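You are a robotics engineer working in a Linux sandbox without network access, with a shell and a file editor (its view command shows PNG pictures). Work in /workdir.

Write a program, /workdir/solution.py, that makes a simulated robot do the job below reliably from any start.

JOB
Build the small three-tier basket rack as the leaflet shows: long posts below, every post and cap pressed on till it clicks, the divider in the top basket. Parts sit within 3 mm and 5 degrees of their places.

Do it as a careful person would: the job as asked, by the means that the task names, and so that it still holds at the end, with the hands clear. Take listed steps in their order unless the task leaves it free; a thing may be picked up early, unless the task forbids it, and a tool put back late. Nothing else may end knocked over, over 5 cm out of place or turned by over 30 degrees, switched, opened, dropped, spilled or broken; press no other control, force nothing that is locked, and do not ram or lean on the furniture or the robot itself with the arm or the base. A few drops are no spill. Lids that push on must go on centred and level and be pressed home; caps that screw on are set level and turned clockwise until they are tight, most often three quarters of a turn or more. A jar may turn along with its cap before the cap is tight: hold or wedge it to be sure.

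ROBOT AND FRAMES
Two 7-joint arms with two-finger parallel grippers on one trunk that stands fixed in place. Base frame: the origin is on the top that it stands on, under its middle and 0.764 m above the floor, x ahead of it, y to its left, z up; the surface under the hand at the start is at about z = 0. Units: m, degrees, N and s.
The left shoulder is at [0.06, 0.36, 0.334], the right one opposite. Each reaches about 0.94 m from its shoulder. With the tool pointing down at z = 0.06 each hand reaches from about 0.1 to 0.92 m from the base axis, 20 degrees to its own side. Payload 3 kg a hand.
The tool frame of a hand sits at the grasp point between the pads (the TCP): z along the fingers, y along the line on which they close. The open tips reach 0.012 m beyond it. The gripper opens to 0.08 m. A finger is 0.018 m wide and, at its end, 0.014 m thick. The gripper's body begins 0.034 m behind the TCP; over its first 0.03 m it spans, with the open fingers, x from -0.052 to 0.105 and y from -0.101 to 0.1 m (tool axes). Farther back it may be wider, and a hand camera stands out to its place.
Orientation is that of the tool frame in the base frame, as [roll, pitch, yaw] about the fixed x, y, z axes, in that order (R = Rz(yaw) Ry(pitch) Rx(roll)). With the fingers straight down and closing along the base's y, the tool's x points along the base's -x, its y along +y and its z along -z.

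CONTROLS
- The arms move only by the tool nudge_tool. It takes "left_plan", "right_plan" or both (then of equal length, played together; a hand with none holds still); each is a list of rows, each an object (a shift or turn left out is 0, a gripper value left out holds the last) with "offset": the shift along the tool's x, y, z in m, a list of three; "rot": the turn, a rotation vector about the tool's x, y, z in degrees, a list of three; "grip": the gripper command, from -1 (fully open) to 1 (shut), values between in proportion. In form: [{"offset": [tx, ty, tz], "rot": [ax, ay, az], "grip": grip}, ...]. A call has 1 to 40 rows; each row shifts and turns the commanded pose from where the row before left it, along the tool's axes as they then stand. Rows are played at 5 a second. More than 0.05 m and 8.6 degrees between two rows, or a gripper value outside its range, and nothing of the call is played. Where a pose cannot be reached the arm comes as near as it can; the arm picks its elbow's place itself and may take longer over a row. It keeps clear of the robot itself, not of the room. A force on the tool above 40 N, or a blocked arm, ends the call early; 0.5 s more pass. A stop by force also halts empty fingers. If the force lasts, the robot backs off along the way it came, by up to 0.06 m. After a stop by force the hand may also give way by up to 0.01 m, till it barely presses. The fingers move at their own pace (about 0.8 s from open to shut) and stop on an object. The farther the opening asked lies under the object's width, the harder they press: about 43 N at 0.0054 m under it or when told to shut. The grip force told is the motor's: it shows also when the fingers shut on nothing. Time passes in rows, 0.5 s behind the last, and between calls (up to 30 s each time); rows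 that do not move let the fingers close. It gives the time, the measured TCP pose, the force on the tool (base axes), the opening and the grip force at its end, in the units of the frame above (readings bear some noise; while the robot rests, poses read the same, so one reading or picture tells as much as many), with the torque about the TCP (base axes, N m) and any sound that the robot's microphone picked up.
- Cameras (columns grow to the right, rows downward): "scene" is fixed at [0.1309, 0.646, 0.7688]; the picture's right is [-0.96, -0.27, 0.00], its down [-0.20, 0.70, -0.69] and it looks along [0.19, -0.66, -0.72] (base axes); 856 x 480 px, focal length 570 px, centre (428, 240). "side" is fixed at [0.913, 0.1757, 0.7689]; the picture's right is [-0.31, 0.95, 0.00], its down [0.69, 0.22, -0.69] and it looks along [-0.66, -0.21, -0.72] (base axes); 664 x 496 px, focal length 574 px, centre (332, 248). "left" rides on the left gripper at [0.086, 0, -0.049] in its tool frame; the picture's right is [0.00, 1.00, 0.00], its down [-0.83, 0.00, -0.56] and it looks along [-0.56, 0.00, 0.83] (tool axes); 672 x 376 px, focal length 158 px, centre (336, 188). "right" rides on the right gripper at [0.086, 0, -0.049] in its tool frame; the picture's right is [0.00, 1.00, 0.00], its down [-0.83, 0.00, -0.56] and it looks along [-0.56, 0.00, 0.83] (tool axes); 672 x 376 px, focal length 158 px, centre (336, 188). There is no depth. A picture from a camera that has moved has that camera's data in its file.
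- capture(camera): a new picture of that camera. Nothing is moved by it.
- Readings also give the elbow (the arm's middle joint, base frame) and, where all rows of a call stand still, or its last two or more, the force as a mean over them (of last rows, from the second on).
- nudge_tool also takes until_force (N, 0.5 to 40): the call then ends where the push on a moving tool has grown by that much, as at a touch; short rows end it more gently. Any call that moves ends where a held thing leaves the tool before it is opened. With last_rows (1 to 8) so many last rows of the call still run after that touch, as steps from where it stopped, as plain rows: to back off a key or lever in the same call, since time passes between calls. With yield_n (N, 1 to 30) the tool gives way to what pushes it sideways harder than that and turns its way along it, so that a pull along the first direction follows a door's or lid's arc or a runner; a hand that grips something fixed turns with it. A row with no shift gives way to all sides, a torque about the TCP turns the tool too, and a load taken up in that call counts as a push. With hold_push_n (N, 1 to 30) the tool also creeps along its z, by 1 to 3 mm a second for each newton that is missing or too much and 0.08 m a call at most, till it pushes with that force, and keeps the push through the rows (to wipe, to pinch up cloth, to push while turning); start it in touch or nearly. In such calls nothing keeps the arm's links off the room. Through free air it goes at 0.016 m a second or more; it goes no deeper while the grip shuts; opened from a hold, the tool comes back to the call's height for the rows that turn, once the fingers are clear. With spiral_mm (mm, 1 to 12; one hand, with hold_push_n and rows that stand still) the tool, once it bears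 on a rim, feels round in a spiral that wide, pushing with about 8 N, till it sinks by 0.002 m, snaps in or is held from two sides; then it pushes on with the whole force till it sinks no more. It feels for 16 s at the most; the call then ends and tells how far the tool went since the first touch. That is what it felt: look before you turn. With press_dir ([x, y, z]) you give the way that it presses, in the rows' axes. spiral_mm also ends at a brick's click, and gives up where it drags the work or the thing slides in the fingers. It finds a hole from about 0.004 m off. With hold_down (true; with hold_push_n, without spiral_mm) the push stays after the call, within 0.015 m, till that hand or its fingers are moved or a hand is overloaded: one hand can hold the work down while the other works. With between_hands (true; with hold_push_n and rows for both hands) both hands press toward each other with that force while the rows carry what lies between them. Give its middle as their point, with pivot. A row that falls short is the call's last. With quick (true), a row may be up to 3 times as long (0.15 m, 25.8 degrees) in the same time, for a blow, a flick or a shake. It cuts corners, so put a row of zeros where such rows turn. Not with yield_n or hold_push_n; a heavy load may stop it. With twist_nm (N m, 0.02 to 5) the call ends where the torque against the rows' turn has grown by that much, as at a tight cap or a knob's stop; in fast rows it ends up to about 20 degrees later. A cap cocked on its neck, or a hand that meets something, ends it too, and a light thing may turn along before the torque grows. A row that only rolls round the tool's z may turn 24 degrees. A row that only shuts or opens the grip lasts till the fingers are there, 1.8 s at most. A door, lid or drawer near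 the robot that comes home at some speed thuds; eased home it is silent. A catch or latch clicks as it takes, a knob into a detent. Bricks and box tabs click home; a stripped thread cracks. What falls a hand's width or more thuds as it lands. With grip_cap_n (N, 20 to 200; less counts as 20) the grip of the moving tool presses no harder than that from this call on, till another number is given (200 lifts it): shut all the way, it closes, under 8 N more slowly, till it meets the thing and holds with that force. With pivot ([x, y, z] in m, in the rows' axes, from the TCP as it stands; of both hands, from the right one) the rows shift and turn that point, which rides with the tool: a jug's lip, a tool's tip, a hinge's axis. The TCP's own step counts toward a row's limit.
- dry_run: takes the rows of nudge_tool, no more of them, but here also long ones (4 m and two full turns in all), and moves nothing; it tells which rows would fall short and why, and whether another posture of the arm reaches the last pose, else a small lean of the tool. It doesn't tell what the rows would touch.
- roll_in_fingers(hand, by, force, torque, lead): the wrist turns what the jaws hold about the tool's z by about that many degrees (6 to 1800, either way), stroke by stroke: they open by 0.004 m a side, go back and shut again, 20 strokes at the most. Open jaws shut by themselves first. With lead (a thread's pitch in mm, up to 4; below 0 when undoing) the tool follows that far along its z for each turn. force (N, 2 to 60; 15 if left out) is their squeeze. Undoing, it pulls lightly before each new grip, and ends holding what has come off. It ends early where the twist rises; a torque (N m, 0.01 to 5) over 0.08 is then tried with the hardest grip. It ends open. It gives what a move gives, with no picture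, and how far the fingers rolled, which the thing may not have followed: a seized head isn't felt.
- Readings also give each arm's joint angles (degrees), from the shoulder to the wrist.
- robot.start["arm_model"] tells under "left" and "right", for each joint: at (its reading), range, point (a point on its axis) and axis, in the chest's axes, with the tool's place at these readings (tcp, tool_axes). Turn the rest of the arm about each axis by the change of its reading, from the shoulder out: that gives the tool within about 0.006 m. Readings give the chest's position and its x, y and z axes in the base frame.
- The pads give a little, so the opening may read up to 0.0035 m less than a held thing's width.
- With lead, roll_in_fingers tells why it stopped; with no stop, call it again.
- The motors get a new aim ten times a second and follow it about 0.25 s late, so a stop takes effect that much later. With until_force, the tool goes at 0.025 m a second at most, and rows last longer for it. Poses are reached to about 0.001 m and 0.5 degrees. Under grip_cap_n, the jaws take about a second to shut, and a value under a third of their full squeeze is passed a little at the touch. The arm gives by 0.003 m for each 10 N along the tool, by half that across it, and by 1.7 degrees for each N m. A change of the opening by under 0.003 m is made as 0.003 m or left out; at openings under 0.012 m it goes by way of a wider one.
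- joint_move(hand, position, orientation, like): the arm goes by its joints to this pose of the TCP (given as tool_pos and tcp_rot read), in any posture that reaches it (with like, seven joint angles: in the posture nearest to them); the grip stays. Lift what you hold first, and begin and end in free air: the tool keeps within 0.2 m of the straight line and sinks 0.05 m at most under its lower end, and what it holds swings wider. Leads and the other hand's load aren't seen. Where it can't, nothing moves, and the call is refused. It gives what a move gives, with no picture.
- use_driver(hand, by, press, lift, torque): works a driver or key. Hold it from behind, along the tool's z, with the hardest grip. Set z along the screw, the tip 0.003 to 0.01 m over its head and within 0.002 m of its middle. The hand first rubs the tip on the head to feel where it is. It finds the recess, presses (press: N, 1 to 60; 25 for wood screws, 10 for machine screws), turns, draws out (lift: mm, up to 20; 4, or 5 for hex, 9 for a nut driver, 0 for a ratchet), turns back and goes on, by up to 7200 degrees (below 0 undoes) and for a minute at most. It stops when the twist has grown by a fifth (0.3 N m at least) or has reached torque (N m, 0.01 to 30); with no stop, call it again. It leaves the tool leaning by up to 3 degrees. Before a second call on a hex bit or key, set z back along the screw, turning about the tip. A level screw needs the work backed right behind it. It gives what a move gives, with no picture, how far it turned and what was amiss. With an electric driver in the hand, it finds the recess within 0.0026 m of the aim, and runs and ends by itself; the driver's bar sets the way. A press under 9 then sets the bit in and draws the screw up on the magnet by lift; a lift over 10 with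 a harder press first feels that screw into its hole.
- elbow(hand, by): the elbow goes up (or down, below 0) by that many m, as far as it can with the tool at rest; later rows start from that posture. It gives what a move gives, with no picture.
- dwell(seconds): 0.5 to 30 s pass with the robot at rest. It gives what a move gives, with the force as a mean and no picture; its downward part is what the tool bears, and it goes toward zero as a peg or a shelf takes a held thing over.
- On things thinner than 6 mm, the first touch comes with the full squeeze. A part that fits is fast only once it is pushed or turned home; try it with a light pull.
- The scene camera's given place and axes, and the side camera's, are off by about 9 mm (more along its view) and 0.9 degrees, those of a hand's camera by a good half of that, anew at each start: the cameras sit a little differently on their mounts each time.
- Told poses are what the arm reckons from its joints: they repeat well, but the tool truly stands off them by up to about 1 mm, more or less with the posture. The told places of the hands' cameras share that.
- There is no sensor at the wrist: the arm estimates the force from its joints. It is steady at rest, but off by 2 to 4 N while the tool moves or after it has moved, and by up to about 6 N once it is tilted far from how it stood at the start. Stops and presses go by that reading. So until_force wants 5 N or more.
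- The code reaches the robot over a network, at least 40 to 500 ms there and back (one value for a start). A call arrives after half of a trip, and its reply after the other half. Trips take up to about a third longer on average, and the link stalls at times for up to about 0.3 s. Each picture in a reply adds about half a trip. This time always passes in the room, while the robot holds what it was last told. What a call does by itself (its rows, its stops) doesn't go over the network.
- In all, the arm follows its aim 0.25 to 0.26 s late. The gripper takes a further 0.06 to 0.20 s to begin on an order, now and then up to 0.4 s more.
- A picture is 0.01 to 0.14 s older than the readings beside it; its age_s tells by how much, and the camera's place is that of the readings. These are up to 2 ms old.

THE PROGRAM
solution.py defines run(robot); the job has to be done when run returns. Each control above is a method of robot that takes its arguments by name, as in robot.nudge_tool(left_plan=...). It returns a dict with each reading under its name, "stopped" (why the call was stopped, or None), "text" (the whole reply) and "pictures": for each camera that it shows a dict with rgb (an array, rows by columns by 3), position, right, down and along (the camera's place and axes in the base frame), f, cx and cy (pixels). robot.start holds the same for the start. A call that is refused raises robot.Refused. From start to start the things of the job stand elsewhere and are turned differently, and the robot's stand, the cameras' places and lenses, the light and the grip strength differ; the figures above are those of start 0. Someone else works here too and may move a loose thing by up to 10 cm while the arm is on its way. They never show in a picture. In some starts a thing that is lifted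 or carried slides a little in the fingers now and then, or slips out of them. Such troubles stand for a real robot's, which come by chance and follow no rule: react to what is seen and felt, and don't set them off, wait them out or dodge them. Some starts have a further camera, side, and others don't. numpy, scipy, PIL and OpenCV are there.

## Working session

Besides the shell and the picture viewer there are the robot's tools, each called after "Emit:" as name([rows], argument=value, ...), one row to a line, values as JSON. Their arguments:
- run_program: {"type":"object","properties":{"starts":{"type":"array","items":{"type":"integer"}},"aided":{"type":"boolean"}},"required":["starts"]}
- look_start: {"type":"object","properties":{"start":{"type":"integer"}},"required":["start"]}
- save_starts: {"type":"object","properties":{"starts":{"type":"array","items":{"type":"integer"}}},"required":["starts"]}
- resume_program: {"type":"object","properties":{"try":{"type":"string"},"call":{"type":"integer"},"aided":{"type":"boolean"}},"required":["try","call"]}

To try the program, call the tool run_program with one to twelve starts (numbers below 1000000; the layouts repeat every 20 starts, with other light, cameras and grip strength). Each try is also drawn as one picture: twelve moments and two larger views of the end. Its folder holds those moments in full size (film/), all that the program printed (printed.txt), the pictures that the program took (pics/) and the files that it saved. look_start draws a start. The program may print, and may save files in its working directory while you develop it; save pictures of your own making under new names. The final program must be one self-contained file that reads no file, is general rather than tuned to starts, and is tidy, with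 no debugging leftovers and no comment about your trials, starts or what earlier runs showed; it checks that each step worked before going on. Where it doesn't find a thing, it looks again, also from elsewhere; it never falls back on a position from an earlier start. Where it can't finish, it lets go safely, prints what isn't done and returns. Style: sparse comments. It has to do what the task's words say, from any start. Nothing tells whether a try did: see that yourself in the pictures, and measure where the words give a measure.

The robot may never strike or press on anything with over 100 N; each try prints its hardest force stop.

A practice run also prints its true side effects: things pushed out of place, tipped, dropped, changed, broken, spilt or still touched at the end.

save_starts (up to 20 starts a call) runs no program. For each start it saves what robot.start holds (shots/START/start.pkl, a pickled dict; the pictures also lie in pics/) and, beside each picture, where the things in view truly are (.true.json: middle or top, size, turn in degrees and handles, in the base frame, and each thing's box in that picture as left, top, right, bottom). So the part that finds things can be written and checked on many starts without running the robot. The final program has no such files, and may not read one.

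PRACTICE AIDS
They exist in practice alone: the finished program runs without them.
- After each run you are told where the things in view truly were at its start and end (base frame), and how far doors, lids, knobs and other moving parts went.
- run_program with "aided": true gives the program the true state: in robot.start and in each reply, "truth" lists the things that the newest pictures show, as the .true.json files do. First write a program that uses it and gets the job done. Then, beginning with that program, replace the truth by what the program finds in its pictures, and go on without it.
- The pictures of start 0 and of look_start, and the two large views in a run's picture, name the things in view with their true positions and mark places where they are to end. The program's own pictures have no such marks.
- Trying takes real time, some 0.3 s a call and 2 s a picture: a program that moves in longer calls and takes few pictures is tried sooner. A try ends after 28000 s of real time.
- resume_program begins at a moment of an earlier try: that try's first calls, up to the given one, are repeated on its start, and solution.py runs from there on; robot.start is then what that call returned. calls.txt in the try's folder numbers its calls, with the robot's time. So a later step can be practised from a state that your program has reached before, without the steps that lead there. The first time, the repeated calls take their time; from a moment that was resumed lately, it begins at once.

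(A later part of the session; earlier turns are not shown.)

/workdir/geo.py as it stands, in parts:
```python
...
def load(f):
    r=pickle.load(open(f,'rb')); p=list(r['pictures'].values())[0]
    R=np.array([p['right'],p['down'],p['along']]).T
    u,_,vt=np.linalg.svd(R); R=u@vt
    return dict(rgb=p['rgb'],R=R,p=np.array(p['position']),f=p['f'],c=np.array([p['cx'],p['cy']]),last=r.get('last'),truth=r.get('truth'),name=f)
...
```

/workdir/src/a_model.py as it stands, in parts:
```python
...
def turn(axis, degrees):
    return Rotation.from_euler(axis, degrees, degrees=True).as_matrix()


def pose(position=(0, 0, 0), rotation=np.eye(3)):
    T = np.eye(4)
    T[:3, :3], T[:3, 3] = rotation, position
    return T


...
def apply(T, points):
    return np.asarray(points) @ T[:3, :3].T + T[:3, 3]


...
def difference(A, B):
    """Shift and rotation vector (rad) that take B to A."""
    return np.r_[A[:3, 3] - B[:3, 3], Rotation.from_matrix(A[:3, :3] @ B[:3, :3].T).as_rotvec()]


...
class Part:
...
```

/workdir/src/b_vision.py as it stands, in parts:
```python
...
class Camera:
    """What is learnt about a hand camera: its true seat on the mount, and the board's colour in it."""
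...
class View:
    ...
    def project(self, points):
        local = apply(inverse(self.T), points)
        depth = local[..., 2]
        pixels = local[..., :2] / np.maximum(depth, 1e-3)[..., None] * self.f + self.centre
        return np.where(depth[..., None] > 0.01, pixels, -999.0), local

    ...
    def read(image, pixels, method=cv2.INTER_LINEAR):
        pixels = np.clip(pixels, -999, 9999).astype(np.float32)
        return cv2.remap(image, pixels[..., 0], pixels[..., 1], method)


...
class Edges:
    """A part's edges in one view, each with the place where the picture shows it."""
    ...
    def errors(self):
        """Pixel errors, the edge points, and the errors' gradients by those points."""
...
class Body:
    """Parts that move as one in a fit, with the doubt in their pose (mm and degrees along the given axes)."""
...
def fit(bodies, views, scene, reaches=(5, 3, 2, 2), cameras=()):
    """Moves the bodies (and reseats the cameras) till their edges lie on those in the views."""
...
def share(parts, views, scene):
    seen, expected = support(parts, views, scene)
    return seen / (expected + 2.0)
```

```bash
cd /workdir && cat src/b_vision.py
```

```text
CAMERA = pose((0.086, 0, -0.049), turn('y', -34.2) @ turn('z', 90))
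PALM_ROW = 305


class Camera:
    """What is learnt about a hand camera: its true seat on the mount, and the board's colour in it."""

    def __init__(self):
        self.seat = np.eye(4)
        self.wood = (0.6, 0.26)


class View:
    def __init__(self, picture, camera, opening):
        u, _, vt = np.linalg.svd(np.array([picture['right'], picture['down'], picture['along']]).T)
        self.told = pose(picture['position'], u @ vt)
        self.tool = self.told @ inverse(CAMERA)
        self.camera = camera
        self.f, self.centre = picture['f'], np.array([picture['cx'], picture['cy']]) - 0.5
        self.rgb = picture['rgb'].astype(np.float32)
        logs = np.log(cv2.GaussianBlur(self.rgb, (0, 0), 0.6) + 3)
        self.warm, self.red = logs[..., 0] - logs[..., 2], logs[..., 0] - logs[..., 1]
        pad, stem = (box(*b) for b in finger_boxes(opening)[:2])
        self.fingers = [np.array(pad + stem) * (1, side, 1) for side in (1, -1)]
        self.grade()

    @property
    def T(self):
        return self.told @ self.camera.seat

    def grade(self):
        """Rates each pixel as basket pink, as white plastic and as free of the hand."""
        warm, red = self.warm - self.camera.wood[0], self.red - self.camera.wood[1]
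        self.pink = np.clip((red - warm / 2 - 0.22) / 0.3, 0, 1)
        self.white = np.clip((-warm - 0.12) / 0.26, 0, 1) * np.clip(1 - self.pink * 2, 0, 1)
        self.white *= np.clip((self.rgb.mean(2) - 25) / 20, 0, 1) * np.clip((warm + 1.0) / 0.15, 0, 1)
        free = np.ones(self.pink.shape, np.uint8)
        free[PALM_ROW:] = 0
        for finger in self.fingers:
            outline = cv2.convexHull(self.project(apply(self.tool, finger))[0].round().astype(np.int32))
            cv2.fillConvexPoly(free, outline, 0)
        self.free = cv2.erode(free, np.ones((3, 3))).astype(np.float32)

    def project(self, points):
        local = apply(inverse(self.T), points)
        depth = local[..., 2]
        pixels = local[..., :2] / np.maximum(depth, 1e-3)[..., None] * self.f + self.centre
        return np.where(depth[..., None] > 0.01, pixels, -999.0), local

    @staticmethod
    def read(image, pixels, method=cv2.INTER_LINEAR):
        pixels = np.clip(pixels, -999, 9999).astype(np.float32)
        return cv2.remap(image, pixels[..., 0], pixels[..., 1], method)


def outline(view, part, scene):
    """The part's edges that the view should show: points, tangent-plane normals, weights, crease flags."""
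    eye = apply(inverse(part.T), view.T[:3, 3])
    rows = []
    for index, solid in enumerate(part.shape.solids):
        point, step, first, second = solid.edges.transpose(1, 0, 2)
        a, b = ((point - eye) * first).sum(1), ((point - eye) * second).sum(1)
        normal = unit(first * abs(b)[:, None] + second * abs(a)[:, None])
        rows.append(np.c_[point, step, normal, np.full(len(a), index)][a * b < 0])
    if eye[2] > 0.01:
        point, step = part.shape.creases.transpose(1, 0, 2)
        rows.append(np.c_[point, step, unit(np.cross(step, point - eye)), np.full(len(step), -1)])
    rows = np.vstack(rows)
    owner, points, normals = rows[:, 9], apply(part.T, rows[:, :3]), rows[:, 6:9] @ part.T[:3, :3].T
    rays = points - view.T[:3, 3]
    reach = np.linalg.norm(rays, axis=1)
    weights = np.linalg.norm(np.cross(rows[:, 3:6] @ part.T[:3, :3].T, unit(rays)), axis=1) / reach * view.f
    keep = view.read(view.free, view.project(points)[0][None])[0] > 0.9
    beside = rays + normals * (2.0 * reach / view.f)[:, None]
    for other in [part] + [p for p in scene if p is not part]:
        local = inverse(other.T)
        eye, middle = apply(local, view.T[:3, 3]), apply(local, part.middle)
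        if other is not part and other.shape.pink and other.shape.solids[1].entry(middle, UP[None])[0] == 0:
            continue
        for index, solid in enumerate(other.shape.solids):
            test = keep & (owner != index) & ((owner >= 0) | (index > 1)) if other is part else keep
            entry = solid.entry(eye, beside[test] @ local[:3, :3].T)
            blends = (other.shape.pink == part.shape.pink) & (owner[test] >= 0)
            keep[np.flatnonzero(test)[entry < np.where(blends, np.inf, 1.0)]] = False
    return points[keep], normals[keep], np.minimum(weights[keep], 3.0) / 3.0, owner[keep] < 0


class Edges:
    """A part's edges in one view, each with the place where the picture shows it."""

    def __init__(self, view, part, scene, reach):
        self.view, self.part = view, part
        points, normals, self.expected, crease = outline(view, part, scene)
        self.points, self.outer = apply(inverse(part.T), points), ~crease
        self.normal = unit((normals @ view.T[:3, :3])[:, :2])
        self.found, self.weight = view.project(points)[0], np.zeros(len(points))
        if not len(points):
            return
        steps = np.arange(-reach - 2, reach + 2.01, 0.5)
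        line = self.found[:, None] + self.normal[:, None] * steps[:, None]
        tangent = (self.normal[:, ::-1] * (1, -1))[:, None]
        colour = sum(view.read(view.rgb, line + tangent * k, cv2.INTER_CUBIC) for k in (-0.8, 0, 0.8)) / 3
        match = view.read(view.pink if part.shape.pink else view.white, line)
        inside, outside = match[:, :-8], match[:, 8:]
        # A change of brightness alone may be shading, so it counts for little at an outline.
        own = unit(colour[:, :-8])
        change = colour[:, 6:-2] - colour[:, 2:-6]
        change -= np.where(crease, 0.0, 0.75)[:, None, None] * own * (change * own).sum(2, keepdims=True)
        strength = np.linalg.norm(change, axis=2) * 100 / (colour[:, 4:-4].mean(2) + 30)
        gate = np.where(crease[:, None], np.minimum(inside, outside),
                        np.clip(inside * 2, 0, 1) * np.clip(0.35 + 1.5 * (inside - outside), 0, 1))
        peak = (strength[:, 1:-1] >= strength[:, :-2]) & (strength[:, 1:-1] > strength[:, 2:])
        sure = (gate * strength ** 2 / (strength ** 2 + 8.0 ** 2))[:, 1:-1] * peak
        best = (sure * np.exp(-0.5 * (steps[5:-5] / reach) ** 2)).argmax(1)
        i = np.arange(len(best))
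        a, b, c = (strength[i, best + k] for k in range(3))
        offset = steps[best + 5] + np.clip(0.25 * (a - c) / np.minimum(a - 2 * b + c, -1e-6), -0.25, 0.25)
        self.found = self.found + self.normal * offset[:, None]
        self.weight = self.expected * sure[i, best] * np.where(crease, 0.6, 1.0)

    def errors(self):
        """Pixel errors, the edge points, and the errors' gradients by those points."""
        points = apply(self.part.T, self.points)
        pixels, local = self.view.project(points)
        depth = np.maximum(local[:, 2:], 0.01)
        gradient = np.c_[self.normal, -(self.normal * local[:, :2]).sum(1, keepdims=True) / depth] * self.view.f / depth
        return ((pixels - self.found) * self.normal).sum(1), points, gradient @ self.view.T[:3, :3].T


class Body:
    """Parts that move as one in a fit, with the doubt in their pose (mm and degrees along the given axes)."""

    def __init__(self, parts, doubt, axes=np.eye(3), shown=None):
        self.parts, self.shown = parts, parts if shown is None else shown
        scale = np.r_[np.full(3, 1e-3), np.full(3, np.pi / 180)] * doubt
        self.stiffness = np.kron(np.eye(2), axes).T / scale[:, None]
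        self.start = self.T = pose(np.mean([p.middle for p in self.shown], 0))

    def move(self, step):
        moved = displaced(self.T, step)
        for part in self.parts:
            part.T = moved @ inverse(self.T) @ part.T
        self.T = moved


def fit(bodies, views, scene, reaches=(5, 3, 2, 2), cameras=()):
    """Moves the bodies (and reseats the cameras) till their edges lie on those in the views."""
    size = 6 * (len(bodies) + len(cameras)) + 1
    seat_stiffness = np.diag(1 / np.r_[np.full(3, 0.006), np.full(3, 0.012)])
    swell = 0.0
    for reach in reaches:
        edges = [(i, Edges(v, p, scene, reach)) for i, b in enumerate(bodies) for p in b.shown for v in views]
        for width in (0.6 * reach, 0.35 * reach, 0.2 * reach):
            H, g = np.zeros((size, size)), np.zeros(size)
            priors = [(b.stiffness, difference(b.T, b.start)) for b in bodies]
            priors += [(seat_stiffness, difference(c.seat, np.eye(4))) for c in cameras]
            for i, (stiffness, strain) in enumerate(priors):
                H[6 * i:6 * i + 6, 6 * i:6 * i + 6] = stiffness.T @ stiffness
                g[6 * i:6 * i + 6] = stiffness.T @ stiffness @ strain
            H[-1, -1], g[-1] = 25.0, 25.0 * swell
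            for i, e in edges:
                error, points, gradient = e.errors()
                error = error + swell * e.outer
                J = np.zeros((len(error), size))
                J[:, 6 * i:6 * i + 6] = np.c_[gradient, np.cross(points - bodies[i].T[:3, 3], gradient)]
                J[:, -1] = e.outer
                if e.view.camera in cameras:
                    k, axes = 6 * (len(bodies) + cameras.index(e.view.camera)), e.view.told[:3, :3]
                    J[:, k:k + 6] = -np.c_[gradient @ axes, np.cross(points - e.view.T[:3, 3], gradient) @ axes]
                weight = e.weight / (1 + (error / width) ** 2) / (0.22 * reach) ** 2
                H += J.T @ (J * weight[:, None])
                g += J.T @ (error * weight)
            step = -np.linalg.solve(H, g)
            for i, body in enumerate(bodies):
                body.move(step[6 * i:6 * i + 6])
            for i, camera in enumerate(cameras, len(bodies)):
                camera.seat = displaced(camera.seat, step[6 * i:6 * i + 6])
            swell += step[-1]


def support(parts, views, scene):
    """How much of the parts' outline the views confirm, and how much they should show (in 3 px lengths)."""
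    seen = expected = 0.0
    for e in (Edges(view, part, scene, 2) for part in parts for view in views):
        good = np.clip(2.2 * e.weight, 0, e.expected) * np.exp(-(e.errors()[0] / 1.1) ** 4)
        seen, expected = seen + good[e.outer].sum(), expected + e.expected[e.outer].sum()
    return seen, expected


def share(parts, views, scene):
    seen, expected = support(parts, views, scene)
    return seen / (expected + 2.0)
```

```bash
cd /workdir && cat src/c_arm.py exp.py
```

```text
class Trouble(Exception):
    """A step did not work out; the job looks again and goes on from what it finds."""


class Arm:
    def __init__(self, link, name):
        self.link, self.name = link, name
        self.side = 1 if name == 'left' else -1
        self.camera = Camera()
        start = link.reply
        model = start['arm_model'][name]
        chest = pose(start['chest position'], np.array(start['chest axes']).T)
        self.zero, self.range = np.array(model['at']), np.array(model['range'])
        self.points, self.axes = apply(chest, model['point']), unit(np.array(model['axis']) @ chest[:3, :3].T)
        self.tip = chest @ pose(model['tcp'], np.array(model['tool_axes']).T)
        self.aim = self.T
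        self.held = self.hold = None

    def reading(self, key):
        return self.link.reply[f'{self.name}_{key}']

    @property
    def T(self):
        return pose(self.reading('tool_pos'), turn('xyz', self.reading('tcp_rot')))

    @property
    def joints(self):
        return np.array(self.reading('joint angles'))

    @property
    def opening(self):
        return self.reading('gripper_width')

    @property
    def push(self):
        return self.reading('ft_force')[2]

    def forward(self, q):
        """Joint points, joint axes and tool poses for many postures at once."""
        R, p = np.tile(np.eye(3), (len(q), 1, 1)), np.zeros((len(q), 3))
        points, axes = [], []
        for point, axis, angle in zip(self.points, self.axes, np.radians(q - self.zero).T):
            points.append(R @ point + p)
            axes.append(R @ axis)
            R = R @ Rotation.from_rotvec(angle[:, None] * axis).as_matrix()
            p = points[-1] - R @ point
        return np.stack(points, 1), np.stack(axes, 1), R @ self.tip[:3, 3] + p, R @ self.tip[:3, :3]

    def solve(self, poses):
        """Postures for many tool poses, the joints' points and axes, and the room (degrees) to the joint stops."""
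        poses = np.asarray(poses)
        q = np.tile([0.0, -10.0, 0.0, 135.0, 0.0, 55.0, 0.0], (len(poses), 1))
        outward = poses[:, :3, 3] - self.points[0]
        bearing = np.degrees(np.arctan2(outward[:, 1], outward[:, 0]))
        q[:, 0], q[:, 2] = -self.side * 0.75 * bearing, -self.side * 0.25 * bearing
        yaw = np.degrees(np.arctan2(-poses[:, 0, 1], poses[:, 1, 1]))
        middle = self.range[6].mean()
        q[:, 6] = (self.side * (yaw - bearing) - middle + 180) % 360 - 180 + middle
        for _ in range(12):
            points, axes, p, R = self.forward(q)
            error = np.c_[poses[:, :3, 3] - p,
                          0.3 * Rotation.from_matrix(poses[:, :3, :3] @ R.transpose(0, 2, 1)).as_rotvec()]
            J = np.concatenate([np.cross(axes, p[:, None] - points), 0.3 * axes], 2)
            step = J @ np.linalg.solve(J.transpose(0, 2, 1) @ J + 1e-4 * np.eye(6), error[..., None])
            q += np.clip(np.degrees(step[..., 0]), -20, 20)
        room = np.minimum(q - self.range[:, 0], self.range[:, 1] - q).min(1)
        return q, points, axes, np.where(np.linalg.norm(error, axis=1) < 0.002, room, -90.0)

    def between(self, A, B):
        """Tool poses from A to B, turning about the vertical the way that the wrist allows."""
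        twist = Rotation.from_matrix(B[:3, :3] @ A[:3, :3].T).as_quat()
        yaw = (np.degrees(2 * np.arctan2(twist[2], twist[3])) + 180) % 360 - 180
        if abs(yaw) > 20:
            q = self.solve([A, B])[0]
            wanted = self.side * (q[1] - q[0]) @ np.array([-1, 0, -1, 0, 0, 0, 1])
            yaw += 360 * round((wanted - yaw) / 360)
        rest = Rotation.from_matrix(turn('z', -yaw) @ B[:3, :3] @ A[:3, :3].T).as_rotvec()
        shift = B[:3, 3] - A[:3, 3]
        n = int(max(np.linalg.norm(shift) / 0.035, (abs(yaw) + np.degrees(np.linalg.norm(rest))) / 8)) + 1
        return [pose(A[:3, 3] + shift * s, turn('z', yaw * s) @ Rotation.from_rotvec(rest * s).as_matrix() @ A[:3, :3])
                for s in np.arange(1, n + 1) / n]

    def rows(self, poses):
        rows = []
        for A, B in zip([self.aim] + poses, poses):
            step = inverse(A) @ B
            rows.append({'offset': step[:3, 3].tolist(),
                         'rot': Rotation.from_matrix(step[:3, :3]).as_rotvec(degrees=True).tolist()})
        return rows

    def play(self, poses, opening=None, **options):
        """Runs through the poses; False where the arm was stopped."""
        for i in range(0, len(poses), 40):
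            rows = self.rows(poses[i:i + 40])
            if opening is not None:
                rows[0]['grip'] = float(np.clip(1 - opening / 0.04, -1, 1))
            reply = self.link.call('nudge_tool', **{f'{self.name}_plan': rows}, **options)
            self.aim = poses[i:i + 40][-1]
            if reply['stopped']:
                self.aim = self.T
                return False
        return True

    def line(self, goal, step=0.035, **options):
        error = difference(goal, self.aim)
        n = int(max(np.linalg.norm(error[:3]) / step, np.degrees(np.linalg.norm(error[3:])) / 8)) + 1
        return self.play([displaced(self.aim, error * s) for s in np.arange(1, n + 1) / n], **options)

    def move(self, *goals, **options):
        """Moves through free air, by way of each goal."""
        poses = [self.aim]
        for goal in goals:
            poses += self.between(poses[-1], goal)
        if not self.play(poses[1:] + poses[-1:], **options):
            raise Trouble(f'{self.name} arm: {self.link.reply["stopped"]}')
        error = difference(goals[-1], self.T)
        if np.linalg.norm(error[:3]) > 0.003 or np.linalg.norm(error[3:]) > 0.02:
            self.aim = self.T
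            if np.linalg.norm(error[:3]) > 0.015 or np.linalg.norm(error[3:]) > 0.1 or not self.line(goals[-1]):
                raise Trouble(f'{self.name} arm falls short')

    def grip(self, opening):
        return self.play([self.aim], opening)

    def look(self):
        picture = self.link.robot.capture(camera=self.name)['pictures'][self.name]
        return View(picture, self.camera, self.opening)


class Link:
    """The robot, its latest readings, and the clicks it has heard."""

    def __init__(self, robot):
        self.robot, self.reply, self.clicks = robot, robot.start, 0

    def call(self, control, **arguments):
        self.reply = getattr(self.robot, control)(**arguments)
        self.clicks += any(line.startswith('heard') and ('snap' in line or 'click' in line)
                           for line in self.reply['text'].splitlines())
        return self.reply

import pickle
np.set_printoptions(precision=4,suppress=True,linewidth=170)
def run(robot):
    link=Link(robot); arms={n:Arm(link,n) for n in('left','right')}
    def park(a): a.move(pose((0.40,0.62*a.side,0.5),pointing(30*a.side)))
    data=[]
    for a in arms.values():
        a.move(raised(a.aim,0.08)); park(a)
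    for a in arms.values():
        s=-a.side
        V=[((0.38,0.22*s,0.2),(-30*s,0)),((0.38,0.22*s,0.2),(90*s,0)),((0.38,0.22*s,0.2),(210*s,0)),
           ((0.37,0,0.17),(210*s,0)),((0.37,0,0.17),(90*s,0)),((0.37,0,0.17),(-30*s,0)),((0.38,0,0.17),(0,30)),((0.32,0,0.17),(0,-15))]
        a.move(pose((0.38,0,0.35),pointing(0)))
        for p,o in V:
            T=pose(p,pointing(*o)); a.move(T)
            q,_,_,room=a.solve([T]); print(a.name,a.joints,q[0].round(0),room.round(0))
            pic=robot.capture(camera=a.name)['pictures'][a.name]; data.append((a.name,pic,a.opening))
        if a.name=='left':
            for k in range(4):
                G=pose((0.33+0.01*k,0.01*k,0.2),pointing(-50*k)); a.move(G); e=[]
                for i in range(6):
                    d=difference(G,a.T); e.append(np.r_[d[:2]*1000,np.degrees(d[5])].round(1).tolist())
                    a.play([displaced(a.aim,d)])
                print(e)
        a.move(pose((0.38,0,0.35),pointing(0))); park(a)
    pickle.dump((data,robot.start.get('truth'),link.reply.get('truth')),open('survey.pkl','wb'))
```

View /workdir/start0/pics/000_side.png

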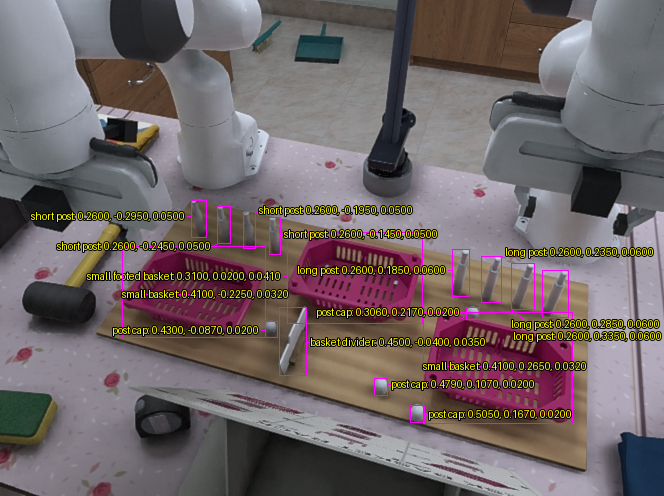

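```bash
cd /workdir && cat mont.py summ.py; ls runs/007_start0 runs/007_start0/pics | head -40; python3 -c "
import json
d=json.load(open('shots/0/pics/000_scene.true.json'))
print(type(d)); print(json.dumps(d)[:2500])"
```

```text
import cv2,numpy as np,sys
out=sys.argv[1]; cols=int(sys.argv[2]); sc=float(sys.argv[3]); fs=sys.argv[4:]
ims=[]
for f in fs:
    im=cv2.imread(f)
    if im.shape[:2]==(376,672): im=im[::-1,::-1]
    im=cv2.resize(im,None,fx=sc,fy=sc,interpolation=cv2.INTER_CUBIC if sc>1 else cv2.INTER_AREA)
    cv2.putText(im,f.split('/')[-1][:-4],(4,14),0,0.5,(0,255,255),1)
    ims.append(im)
H=max(i.shape[0] for i in ims);W=max(i.shape[1] for i in ims)
ims=[cv2.copyMakeBorder(i,0,H-i.shape[0],0,W-i.shape[1],0) for i in ims]
while len(ims)%cols: ims.append(ims[0]*0)
cv2.imwrite(out,np.vstack([np.hstack(ims[i:i+cols]) for i in range(0,len(ims),cols)]))
import json,glob,pickle,sys
for s in range(20):
    st=pickle.load(open(f'shots/{s}/start.pkl','rb'))
    th={}
    for f in glob.glob(f'shots/{s}/pics/*.true.json'):
        for t in json.load(open(f))['things']:
            th[(t['name'],tuple(t['centre']))]=t
    print('==',s,list(st['pictures']),st['left_tool_pos'],st['right_tool_pos'],st['chest position'])
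    names=sorted({k[0] for k in th})
    for n in names:
        ts=[t for k,t in th.items() if k[0]==n]
        print('  ',n,ts[0]['size'],ts[0]['foot_top_z'],[(*t['centre'][:2],t['yaw']) for t in ts])
runs/007_start0:
calls.txt
film
film.png
pics
printed.txt
solution.py
survey.pkl

runs/007_start0/pics:
000_left.json
000_left.png
000_right.json
000_right.png
000_scene.json
000_scene.png
000_side.json
000_side.png
009_left.json
009_left.png
012_left.json
012_left.png
014_left.json
014_left.png
017_left.json
017_left.png
019_left.json
019_left.png
022_left.json
022_left.png
024_left.json
024_left.png
026_left.json
026_left.png
065_right.json
065_right.png
068_right.json
068_right.png
070_right.json
070_right.png
<class 'dict'>
{"time_s": 0.0, "things": [{"name": "small footed basket", "centre": [0.31, 0.02, 0.041], "size": [0.2, 0.136, 0.063], "yaw": -90.0, "tilt": 0, "foot_top_z": [0.009, 0.072], "box": [355, 201, 462, 307]}, {"name": "small basket", "centre": [0.41, 0.265, 0.032], "size": [0.2, 0.136, 0.046], "yaw": -90.0, "tilt": 0, "foot_top_z": [0.009, 0.055], "box": [223, 295, 363, 434]}, {"name": "small basket", "centre": [0.41, -0.225, 0.032], "size": [0.2, 0.136, 0.046], "yaw": -90.0, "tilt": 0, "foot_top_z": [0.009, 0.055], "box": [350, 121, 441, 200]}, {"name": "basket divider", "centre": [0.45, -0.04, 0.035], "size": [0.003, 0.112, 0.052], "yaw": -90.0, "tilt": 0, "foot_top_z": [0.009, 0.061], "box": [317, 206, 376, 233]}, {"name": "long post", "centre": [0.26, 0.185, 0.06], "size": [0.016, 0.016, 0.102], "yaw": -90.0, "tilt": 0, "foot_top_z": [0.009, 0.111], "box": [407, 311, 418, 356]}, {"name": "long post", "centre": [0.26, 0.235, 0.06], "size": [0.016, 0.016, 0.102], "yaw": -90.0, "tilt": 0, "foot_top_z": [0.009, 0.111], "box": [397, 339, 409, 384]}, {"name":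 "long post", "centre": [0.26, 0.285, 0.06], "size": [0.016, 0.016, 0.102], "yaw": -90.0, "tilt": 0, "foot_top_z": [0.009, 0.111], "box": [386, 370, 399, 415]}, {"name": "long post", "centre": [0.26, 0.335, 0.06], "size": [0.016, 0.016, 0.102], "yaw": -90.0, "tilt": 0, "foot_top_z": [0.009, 0.111], "box": [374, 404, 388, 448]}, {"name": "short post", "centre": [0.26, -0.145, 0.05], "size": [0.016, 0.016, 0.082], "yaw": -90.0, "tilt": 0, "foot_top_z": [0.009, 0.091], "box": [455, 177, 466, 213]}, {"name": "short post", "centre": [0.26, -0.195, 0.05], "size": [0.016, 0.016, 0.082], "yaw": -90.0, "tilt": 0, "foot_top_z": [0.009, 0.091], "box": [463, 160, 471, 196]}, {"name": "short post", "centre": [0.26, -0.245, 0.05], "size": [0.016, 0.016, 0.082], "yaw": -90.0, "tilt": 0, "foot_top_z": [0.009, 0.091], "box": [468, 145, 477, 180]}, {"name": "short post", "centre": [0.26, -0.295, 0.05], "size": [0.016, 0.016, 0.082], "yaw": -90.0, "tilt": 0, "foot_top_z": [0.009, 0.091], "box": [473, 130, 481, 165]}, {"name": "post cap", "centre": [0.43, -0.087, 0.02], "size": [0.019, 0.019, 0.022], "yaw": 64.0, "tilt": 0, "foot_top_z": [0.009, 0.031], "box": [361, 203, 371, 216]}, {"name": "post cap", "centre": [0.505, 0.167, 0.02], "size": [0.019, 0.019, 0.022], "yaw": 63.0, "tilt": 0, "foot_top_z": [0.009, 0.031], "box": [264, 297, 277, 312]}, {"name": "post cap", "centre": [0.479, 0.107, 0.02], "size": [0.019, 0.019, 0.022]
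```

```bash
cd /workdir && python3 mont.py v/m.png 2 1 runs/007_start2/pics/0{09,12,14,17,19,22,24,26}_left.png 2>&1 || ls runs/007_start2/pics
```

```text
[ WARN:0@0.073] global loadsave.cpp:275 findDecoder imread_('runs/007_start2/pics/026_left.png'): can't open/read file: check file path/integrity
Traceback (most recent call last):
  File "/workdir/mont.py", line 6, in <module>
    if im.shape[:2]==(376,672): im=im[::-1,::-1]
       ^^^^^^^^
AttributeError: 'NoneType' object has no attribute 'shape'
000_left.json
000_left.png
000_right.json
000_right.png
000_scene.json
000_scene.png
000_side.json
000_side.png
009_left.json
009_left.png
012_left.json
012_left.png
014_left.json
014_left.png
017_left.json
017_left.png
019_left.json
019_left.png
022_left.json
022_left.png
024_left.json
024_left.png
027_left.json
027_left.png
067_right.json
067_right.png
069_right.json
069_right.png
072_right.json
072_right.png
074_right.json
074_right.png
077_right.json
077_right.png
079_right.json
079_right.png
082_right.json
082_right.png
084_right.json
084_right.png
```

View /workdir/v/m.png

```text
The path /workdir/v/m.png does not exist. Please provide a valid path.
```

```bash
cd /workdir && python3 mont.py v/m.png 2 1 $(ls runs/007_start2/pics/*_left.png | tail -8)
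```

```text
(no output)
```

View /workdir/v/m.png

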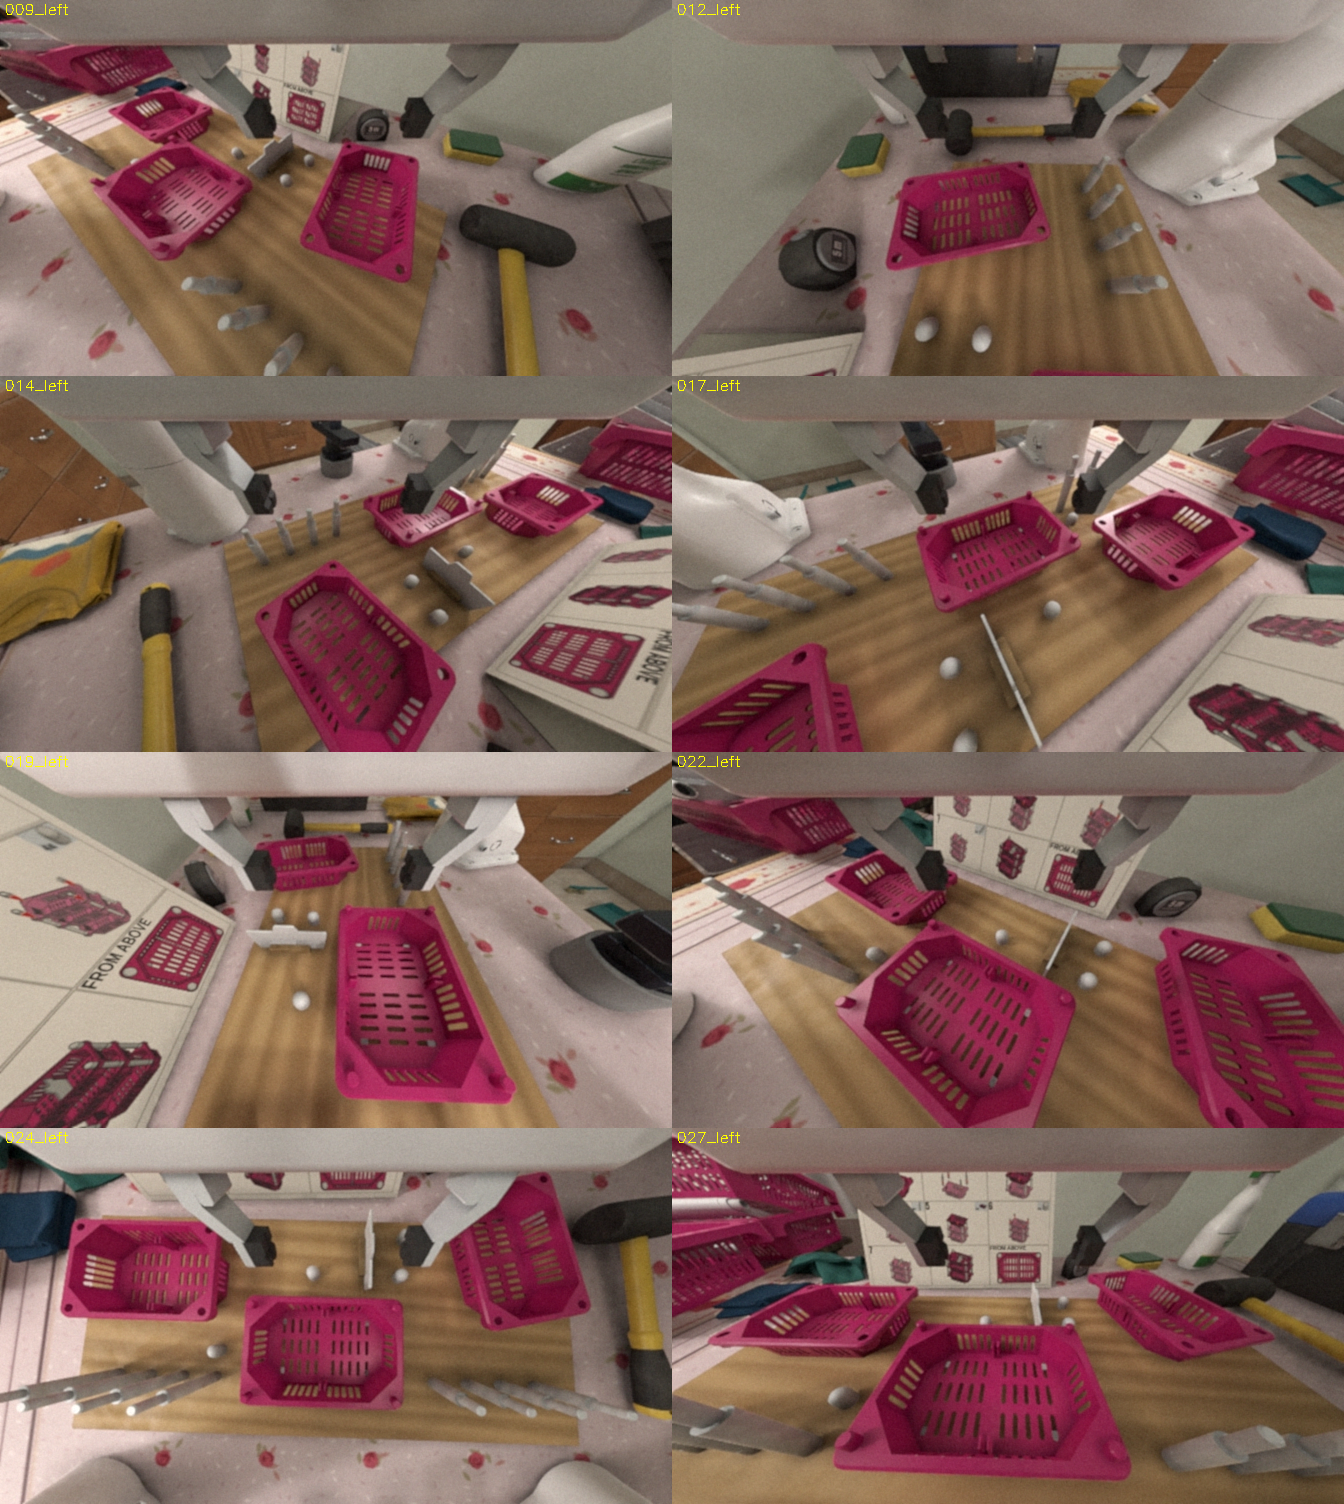

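```bash
cd /workdir && cat > dev.py <<'EOF'
import glob, json, pickle, sys, time
exec(''.join(open(f).read() for f in sorted(glob.glob('/workdir/src/*.py'))))
np.set_printoptions(precision=2,suppress=True,linewidth=170)
NAMES={'small footed basket':'footed basket','small basket':'basket','long post':'long post','short post':'short post','post cap':'cap','basket divider':'divider'}
def truth_parts(things):
    out=[]
    for t in things:
        k=NAMES.get(t['name'])
        if not k: continue
        x,y,z=t['centre']; f,top=t['foot_top_z']
        if k=='footed basket': T=pose((x,y,top-0.012),turn('z',t['yaw']))
        elif k=='basket': T=pose((x,y,top),turn('z',t['yaw']))
        elif k=='divider': T=pose((x,y,f),turn('z',t['yaw']+90))
        else: T=pose((x,y,f))
        out.append(Part(k,T))
    return out
def truth(s):
    th={}
    for f in glob.glob(f'/workdir/shots/{s%20}/pics/*.true.json'):
        for t in json.load(open(f))['things']: th[(t['name'],tuple(t['centre']))]=t
    return truth_parts(th.values())
def survey_views(s,run='007'):
    data=pickle.load(open(f'/workdir/runs/{run}_start{s}/survey.pkl','rb'))[0]
    cams={'left':Camera(),'right':Camera()}
    vs=[]
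    for h,p,o in data:
        v=View(p,cams[h],o); v.hand=h; vs.append(v)
    return vs,cams
def overlay(view,parts,scene=None,sc=2,reach=2,crop=None,flip=True):
    im=cv2.resize(view.rgb[...,::-1].astype(np.uint8),None,fx=sc,fy=sc,interpolation=cv2.INTER_CUBIC)
    allp=[]
    for p in parts:
        e=Edges(view,p,scene or parts,reach)
        if not len(e.points): continue
        px=view.project(apply(p.T,e.points))[0]; allp.append(px)
        for q,f,w,x in zip(px,e.found,e.weight,e.expected):
            c=(0,255,0) if w>0.3*x else (255,128,0)
            cv2.circle(im,tuple((((q+0.5)*sc-0.5)*16).round().astype(int)),10,c,-1,cv2.LINE_AA,4)
    if crop is not None:
        c=(view.project(np.array(crop[0]))[0]*sc).astype(int); r=crop[1]*sc
        im=cv2.copyMakeBorder(im,r,r,r,r,0); c=np.clip(c,0,[672*sc,376*sc]); im=im[c[1]:c[1]+2*r,c[0]:c[0]+2*r]
    return np.ascontiguousarray(im[::-1,::-1]) if flip else im
def sheet(ims,cols,out):
    H=max(i.shape[0] for i in ims);W=max(i.shape[1] for i in ims)
    ims=[cv2.copyMakeBorder(i if i.ndim==3 else cv2.cvtColor(i,cv2.COLOR_GRAY2BGR),0,H-i.shape[0],0,W-i.shape[1],0) for i in ims]
    while len(ims)%cols: ims.append(ims[0]*0)
    cv2.imwrite(out,np.vstack([np.hstack(ims[i:i+cols]) for i in range(0,len(ims),cols)]))
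def show(d): return np.r_[d[:3]*1000,np.degrees(d[3:])]
EOF
cat > u1.py <<'EOF'
from dev import *
for s in (0,2,9,12,16,18):
    vs,cams=survey_views(s); P=truth(s); T0=[p.T.copy() for p in P]
    B=[p for p in P if p.shape.pink]
    t=time.time()
    fit([Body([b],(10,10,3,1,1,5)) for b in B],vs,P,(8,5,3,2,2),list(cams.values()))
    print(s,len(P),round(time.time()-t,1),[show(difference(c.seat,np.eye(4))) for c in cams.values()])
    for p,T in zip(P,T0):
        if p.shape.pink: print('   ',p.kind,show(difference(p.T,T)),round(share([p],vs,P),2))
    if s==2: sheet([overlay(v,P,sc=2) for v in (vs[0],vs[4])],1,'v/m.png')
EOF
python3 u1.py
```

```text
0 16 1.2 [array([-2.64,  3.06, -8.17,  0.68, -0.09, -0.09]), array([ 3.88, -2.84,  0.97,  0.42, -0.58, -0.25])]
    footed basket [ 0.86  0.74  0.41 -0.08  0.1   0.06] 0.76
    basket [ 0.61 -0.11  0.52  0.05  0.11 -0.04] 0.68
    basket [ 0.78  1.19  0.17 -0.1   0.25  0.02] 0.7
2 16 1.2 [array([ 1.14,  2.13, -2.21,  0.06,  0.25,  0.07]), array([ 4.35, -5.03,  3.39, -0.73,  0.41,  0.04])]
    footed basket [ 0.05  0.11  0.21 -0.09  0.08  0.39] 0.79
    basket [ 1.06 -0.64 -0.14  0.13 -0.18  0.32] 0.75
    basket [-0.42 -1.63  0.06 -0.23  0.04 -0.  ] 0.78
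9 16 1.2 [array([-1.72, -0.81,  9.35, -0.16, -0.09,  0.24]), array([-3.92,  2.31,  9.49,  0.08,  0.28,  0.27])]
    footed basket [-0.02 -0.2   0.93 -0.1   0.76  0.06] 0.68
    basket [-1.33 -1.03  0.39  0.51 -1.23  0.24] 0.62
    basket [-0.77  0.38  0.77 -0.38  0.1  -0.28] 0.68
12 16 1.2 [array([ 2.  , -0.47, -0.3 , -0.2 , -0.81,  0.06]), array([ 3.34, -1.37, -2.21, -0.75, -0.55,  0.09])]
    footed basket [-0.15  1.14  0.82 -0.1   0.36  0.09] 0.82
    basket [-0.65  0.37  1.53  0.24 -0.13 -0.48] 0.7
    basket [-0.17  1.18  0.2  -0.18 -0.08 -0.37] 0.81
16 16 1.2 [array([-1.1 ,  4.47, -7.74, -0.38, -0.22,  0.54]), array([-0.93,  0.82,  6.67, -0.68,  0.54, -0.03])]
    footed basket [-0.76 -0.07  0.16 -0.01 -0.09  0.13] 0.83
    basket [-0.49  0.06 -0.25 -0.05  0.28 -0.06] 0.75
    basket [-0.62  0.24 -0.03 -0.16 -0.25  0.11] 0.79
18 16 1.2 [array([ 2.54, -3.95, -2.15,  0.11, -0.43, -0.58]), array([ 3.62,  0.12, -5.69,  0.26, -0.21, -0.45])]
    footed basket [ 0.41 -0.17  0.63 -0.14  0.34  0.11] 0.85
    basket [-0.28 -0.41  0.32  0.26 -0.16  0.02] 0.79
    basket [ 0.21 -0.14  0.47 -0.2  -0.07 -0.09] 0.81
```

View /workdir/v/m.png

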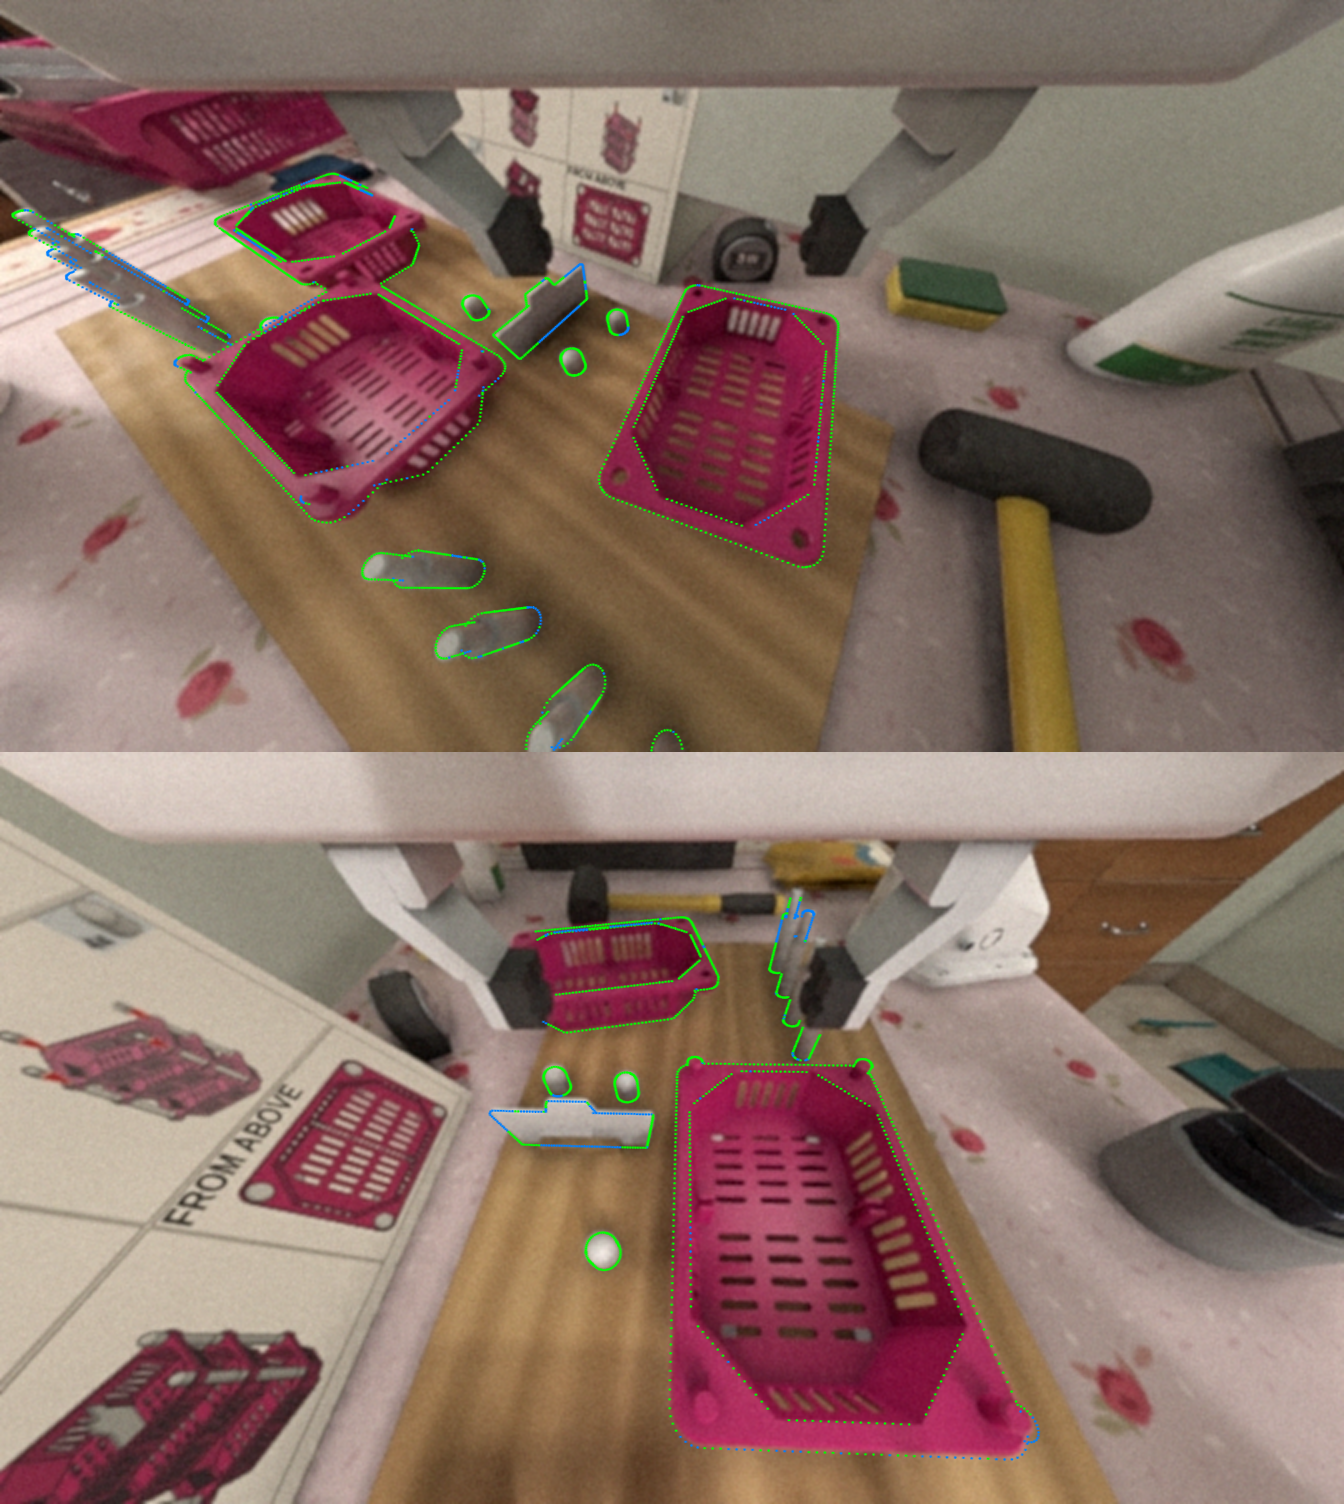

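```bash
cd /workdir && cat > u2.py <<'EOF'
from dev import *
def rms(P,vs,S):
    E=[Edges(v,p,S,2) for p in P for v in vs]
    e=np.concatenate([x.errors()[0] for x in E]); w=np.concatenate([x.weight for x in E])
    return np.sqrt((w*np.minimum(e*e,2)).sum()/w.sum())
for s in (0,2,9,16):
    vs,cams=survey_views(s); P=truth(s); T0=[p.T.copy() for p in P]
    B=[p for p in P if p.shape.pink]
    print(s,[round(v.f,1) for v in vs[::8]],vs[0].centre)
    f0=[v.f for v in vs]
    for h in ('left','right'):
      V=[v for v in vs if v.hand==h]; f=V[0].f; out=[]
      for k in (0.97,0.98,0.99,1,1.01,1.02,1.03):
        for v in V: v.f=f*k
        fit([Body([b],(10,10,3,1,1,5)) for b in B],V,P,(8,5,3,2,2),[cams[h]])
        out.append(round(rms(B,V,P),3))
      print('  ',h,out)
EOF
python3 u2.py
```

```text
0 [158.4, 158.4] [335.5 187.5]
   left [np.float64(0.651), np.float64(0.65), np.float64(0.646), np.float64(0.646), np.float64(0.655), np.float64(0.677), np.float64(0.692)]
   right [np.float64(0.682), np.float64(0.655), np.float64(0.649), np.float64(0.648), np.float64(0.645), np.float64(0.66), np.float64(0.666)]
2 [158.4, 158.4] [335.5 187.5]
   left [np.float64(0.689), np.float64(0.672), np.float64(0.663), np.float64(0.638), np.float64(0.635), np.float64(0.653), np.float64(0.685)]
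   right [np.float64(0.728), np.float64(0.657), np.float64(0.62), np.float64(0.608), np.float64(0.604), np.float64(0.616), np.float64(0.643)]
9 [158.4, 158.4] [335.5 187.5]
   left [np.float64(0.731), np.float64(0.724), np.float64(0.693), np.float64(0.673), np.float64(0.68), np.float64(0.689), np.float64(0.705)]
   right [np.float64(0.781), np.float64(0.757), np.float64(0.577), np.float64(0.555), np.float64(0.57), np.float64(0.599), np.float64(0.62)]
16 [158.4, 158.4] [335.5 187.5]
   left [np.float64(0.652), np.float64(0.624), np.float64(0.597), np.float64(0.59), np.float64(0.587), np.float64(0.608), np.float64(0.633)]
   right [np.float64(0.71), np.float64(0.637), np.float64(0.619), np.float64(0.62), np.float64(0.616), np.float64(0.644), np.float64(0.68)]
```

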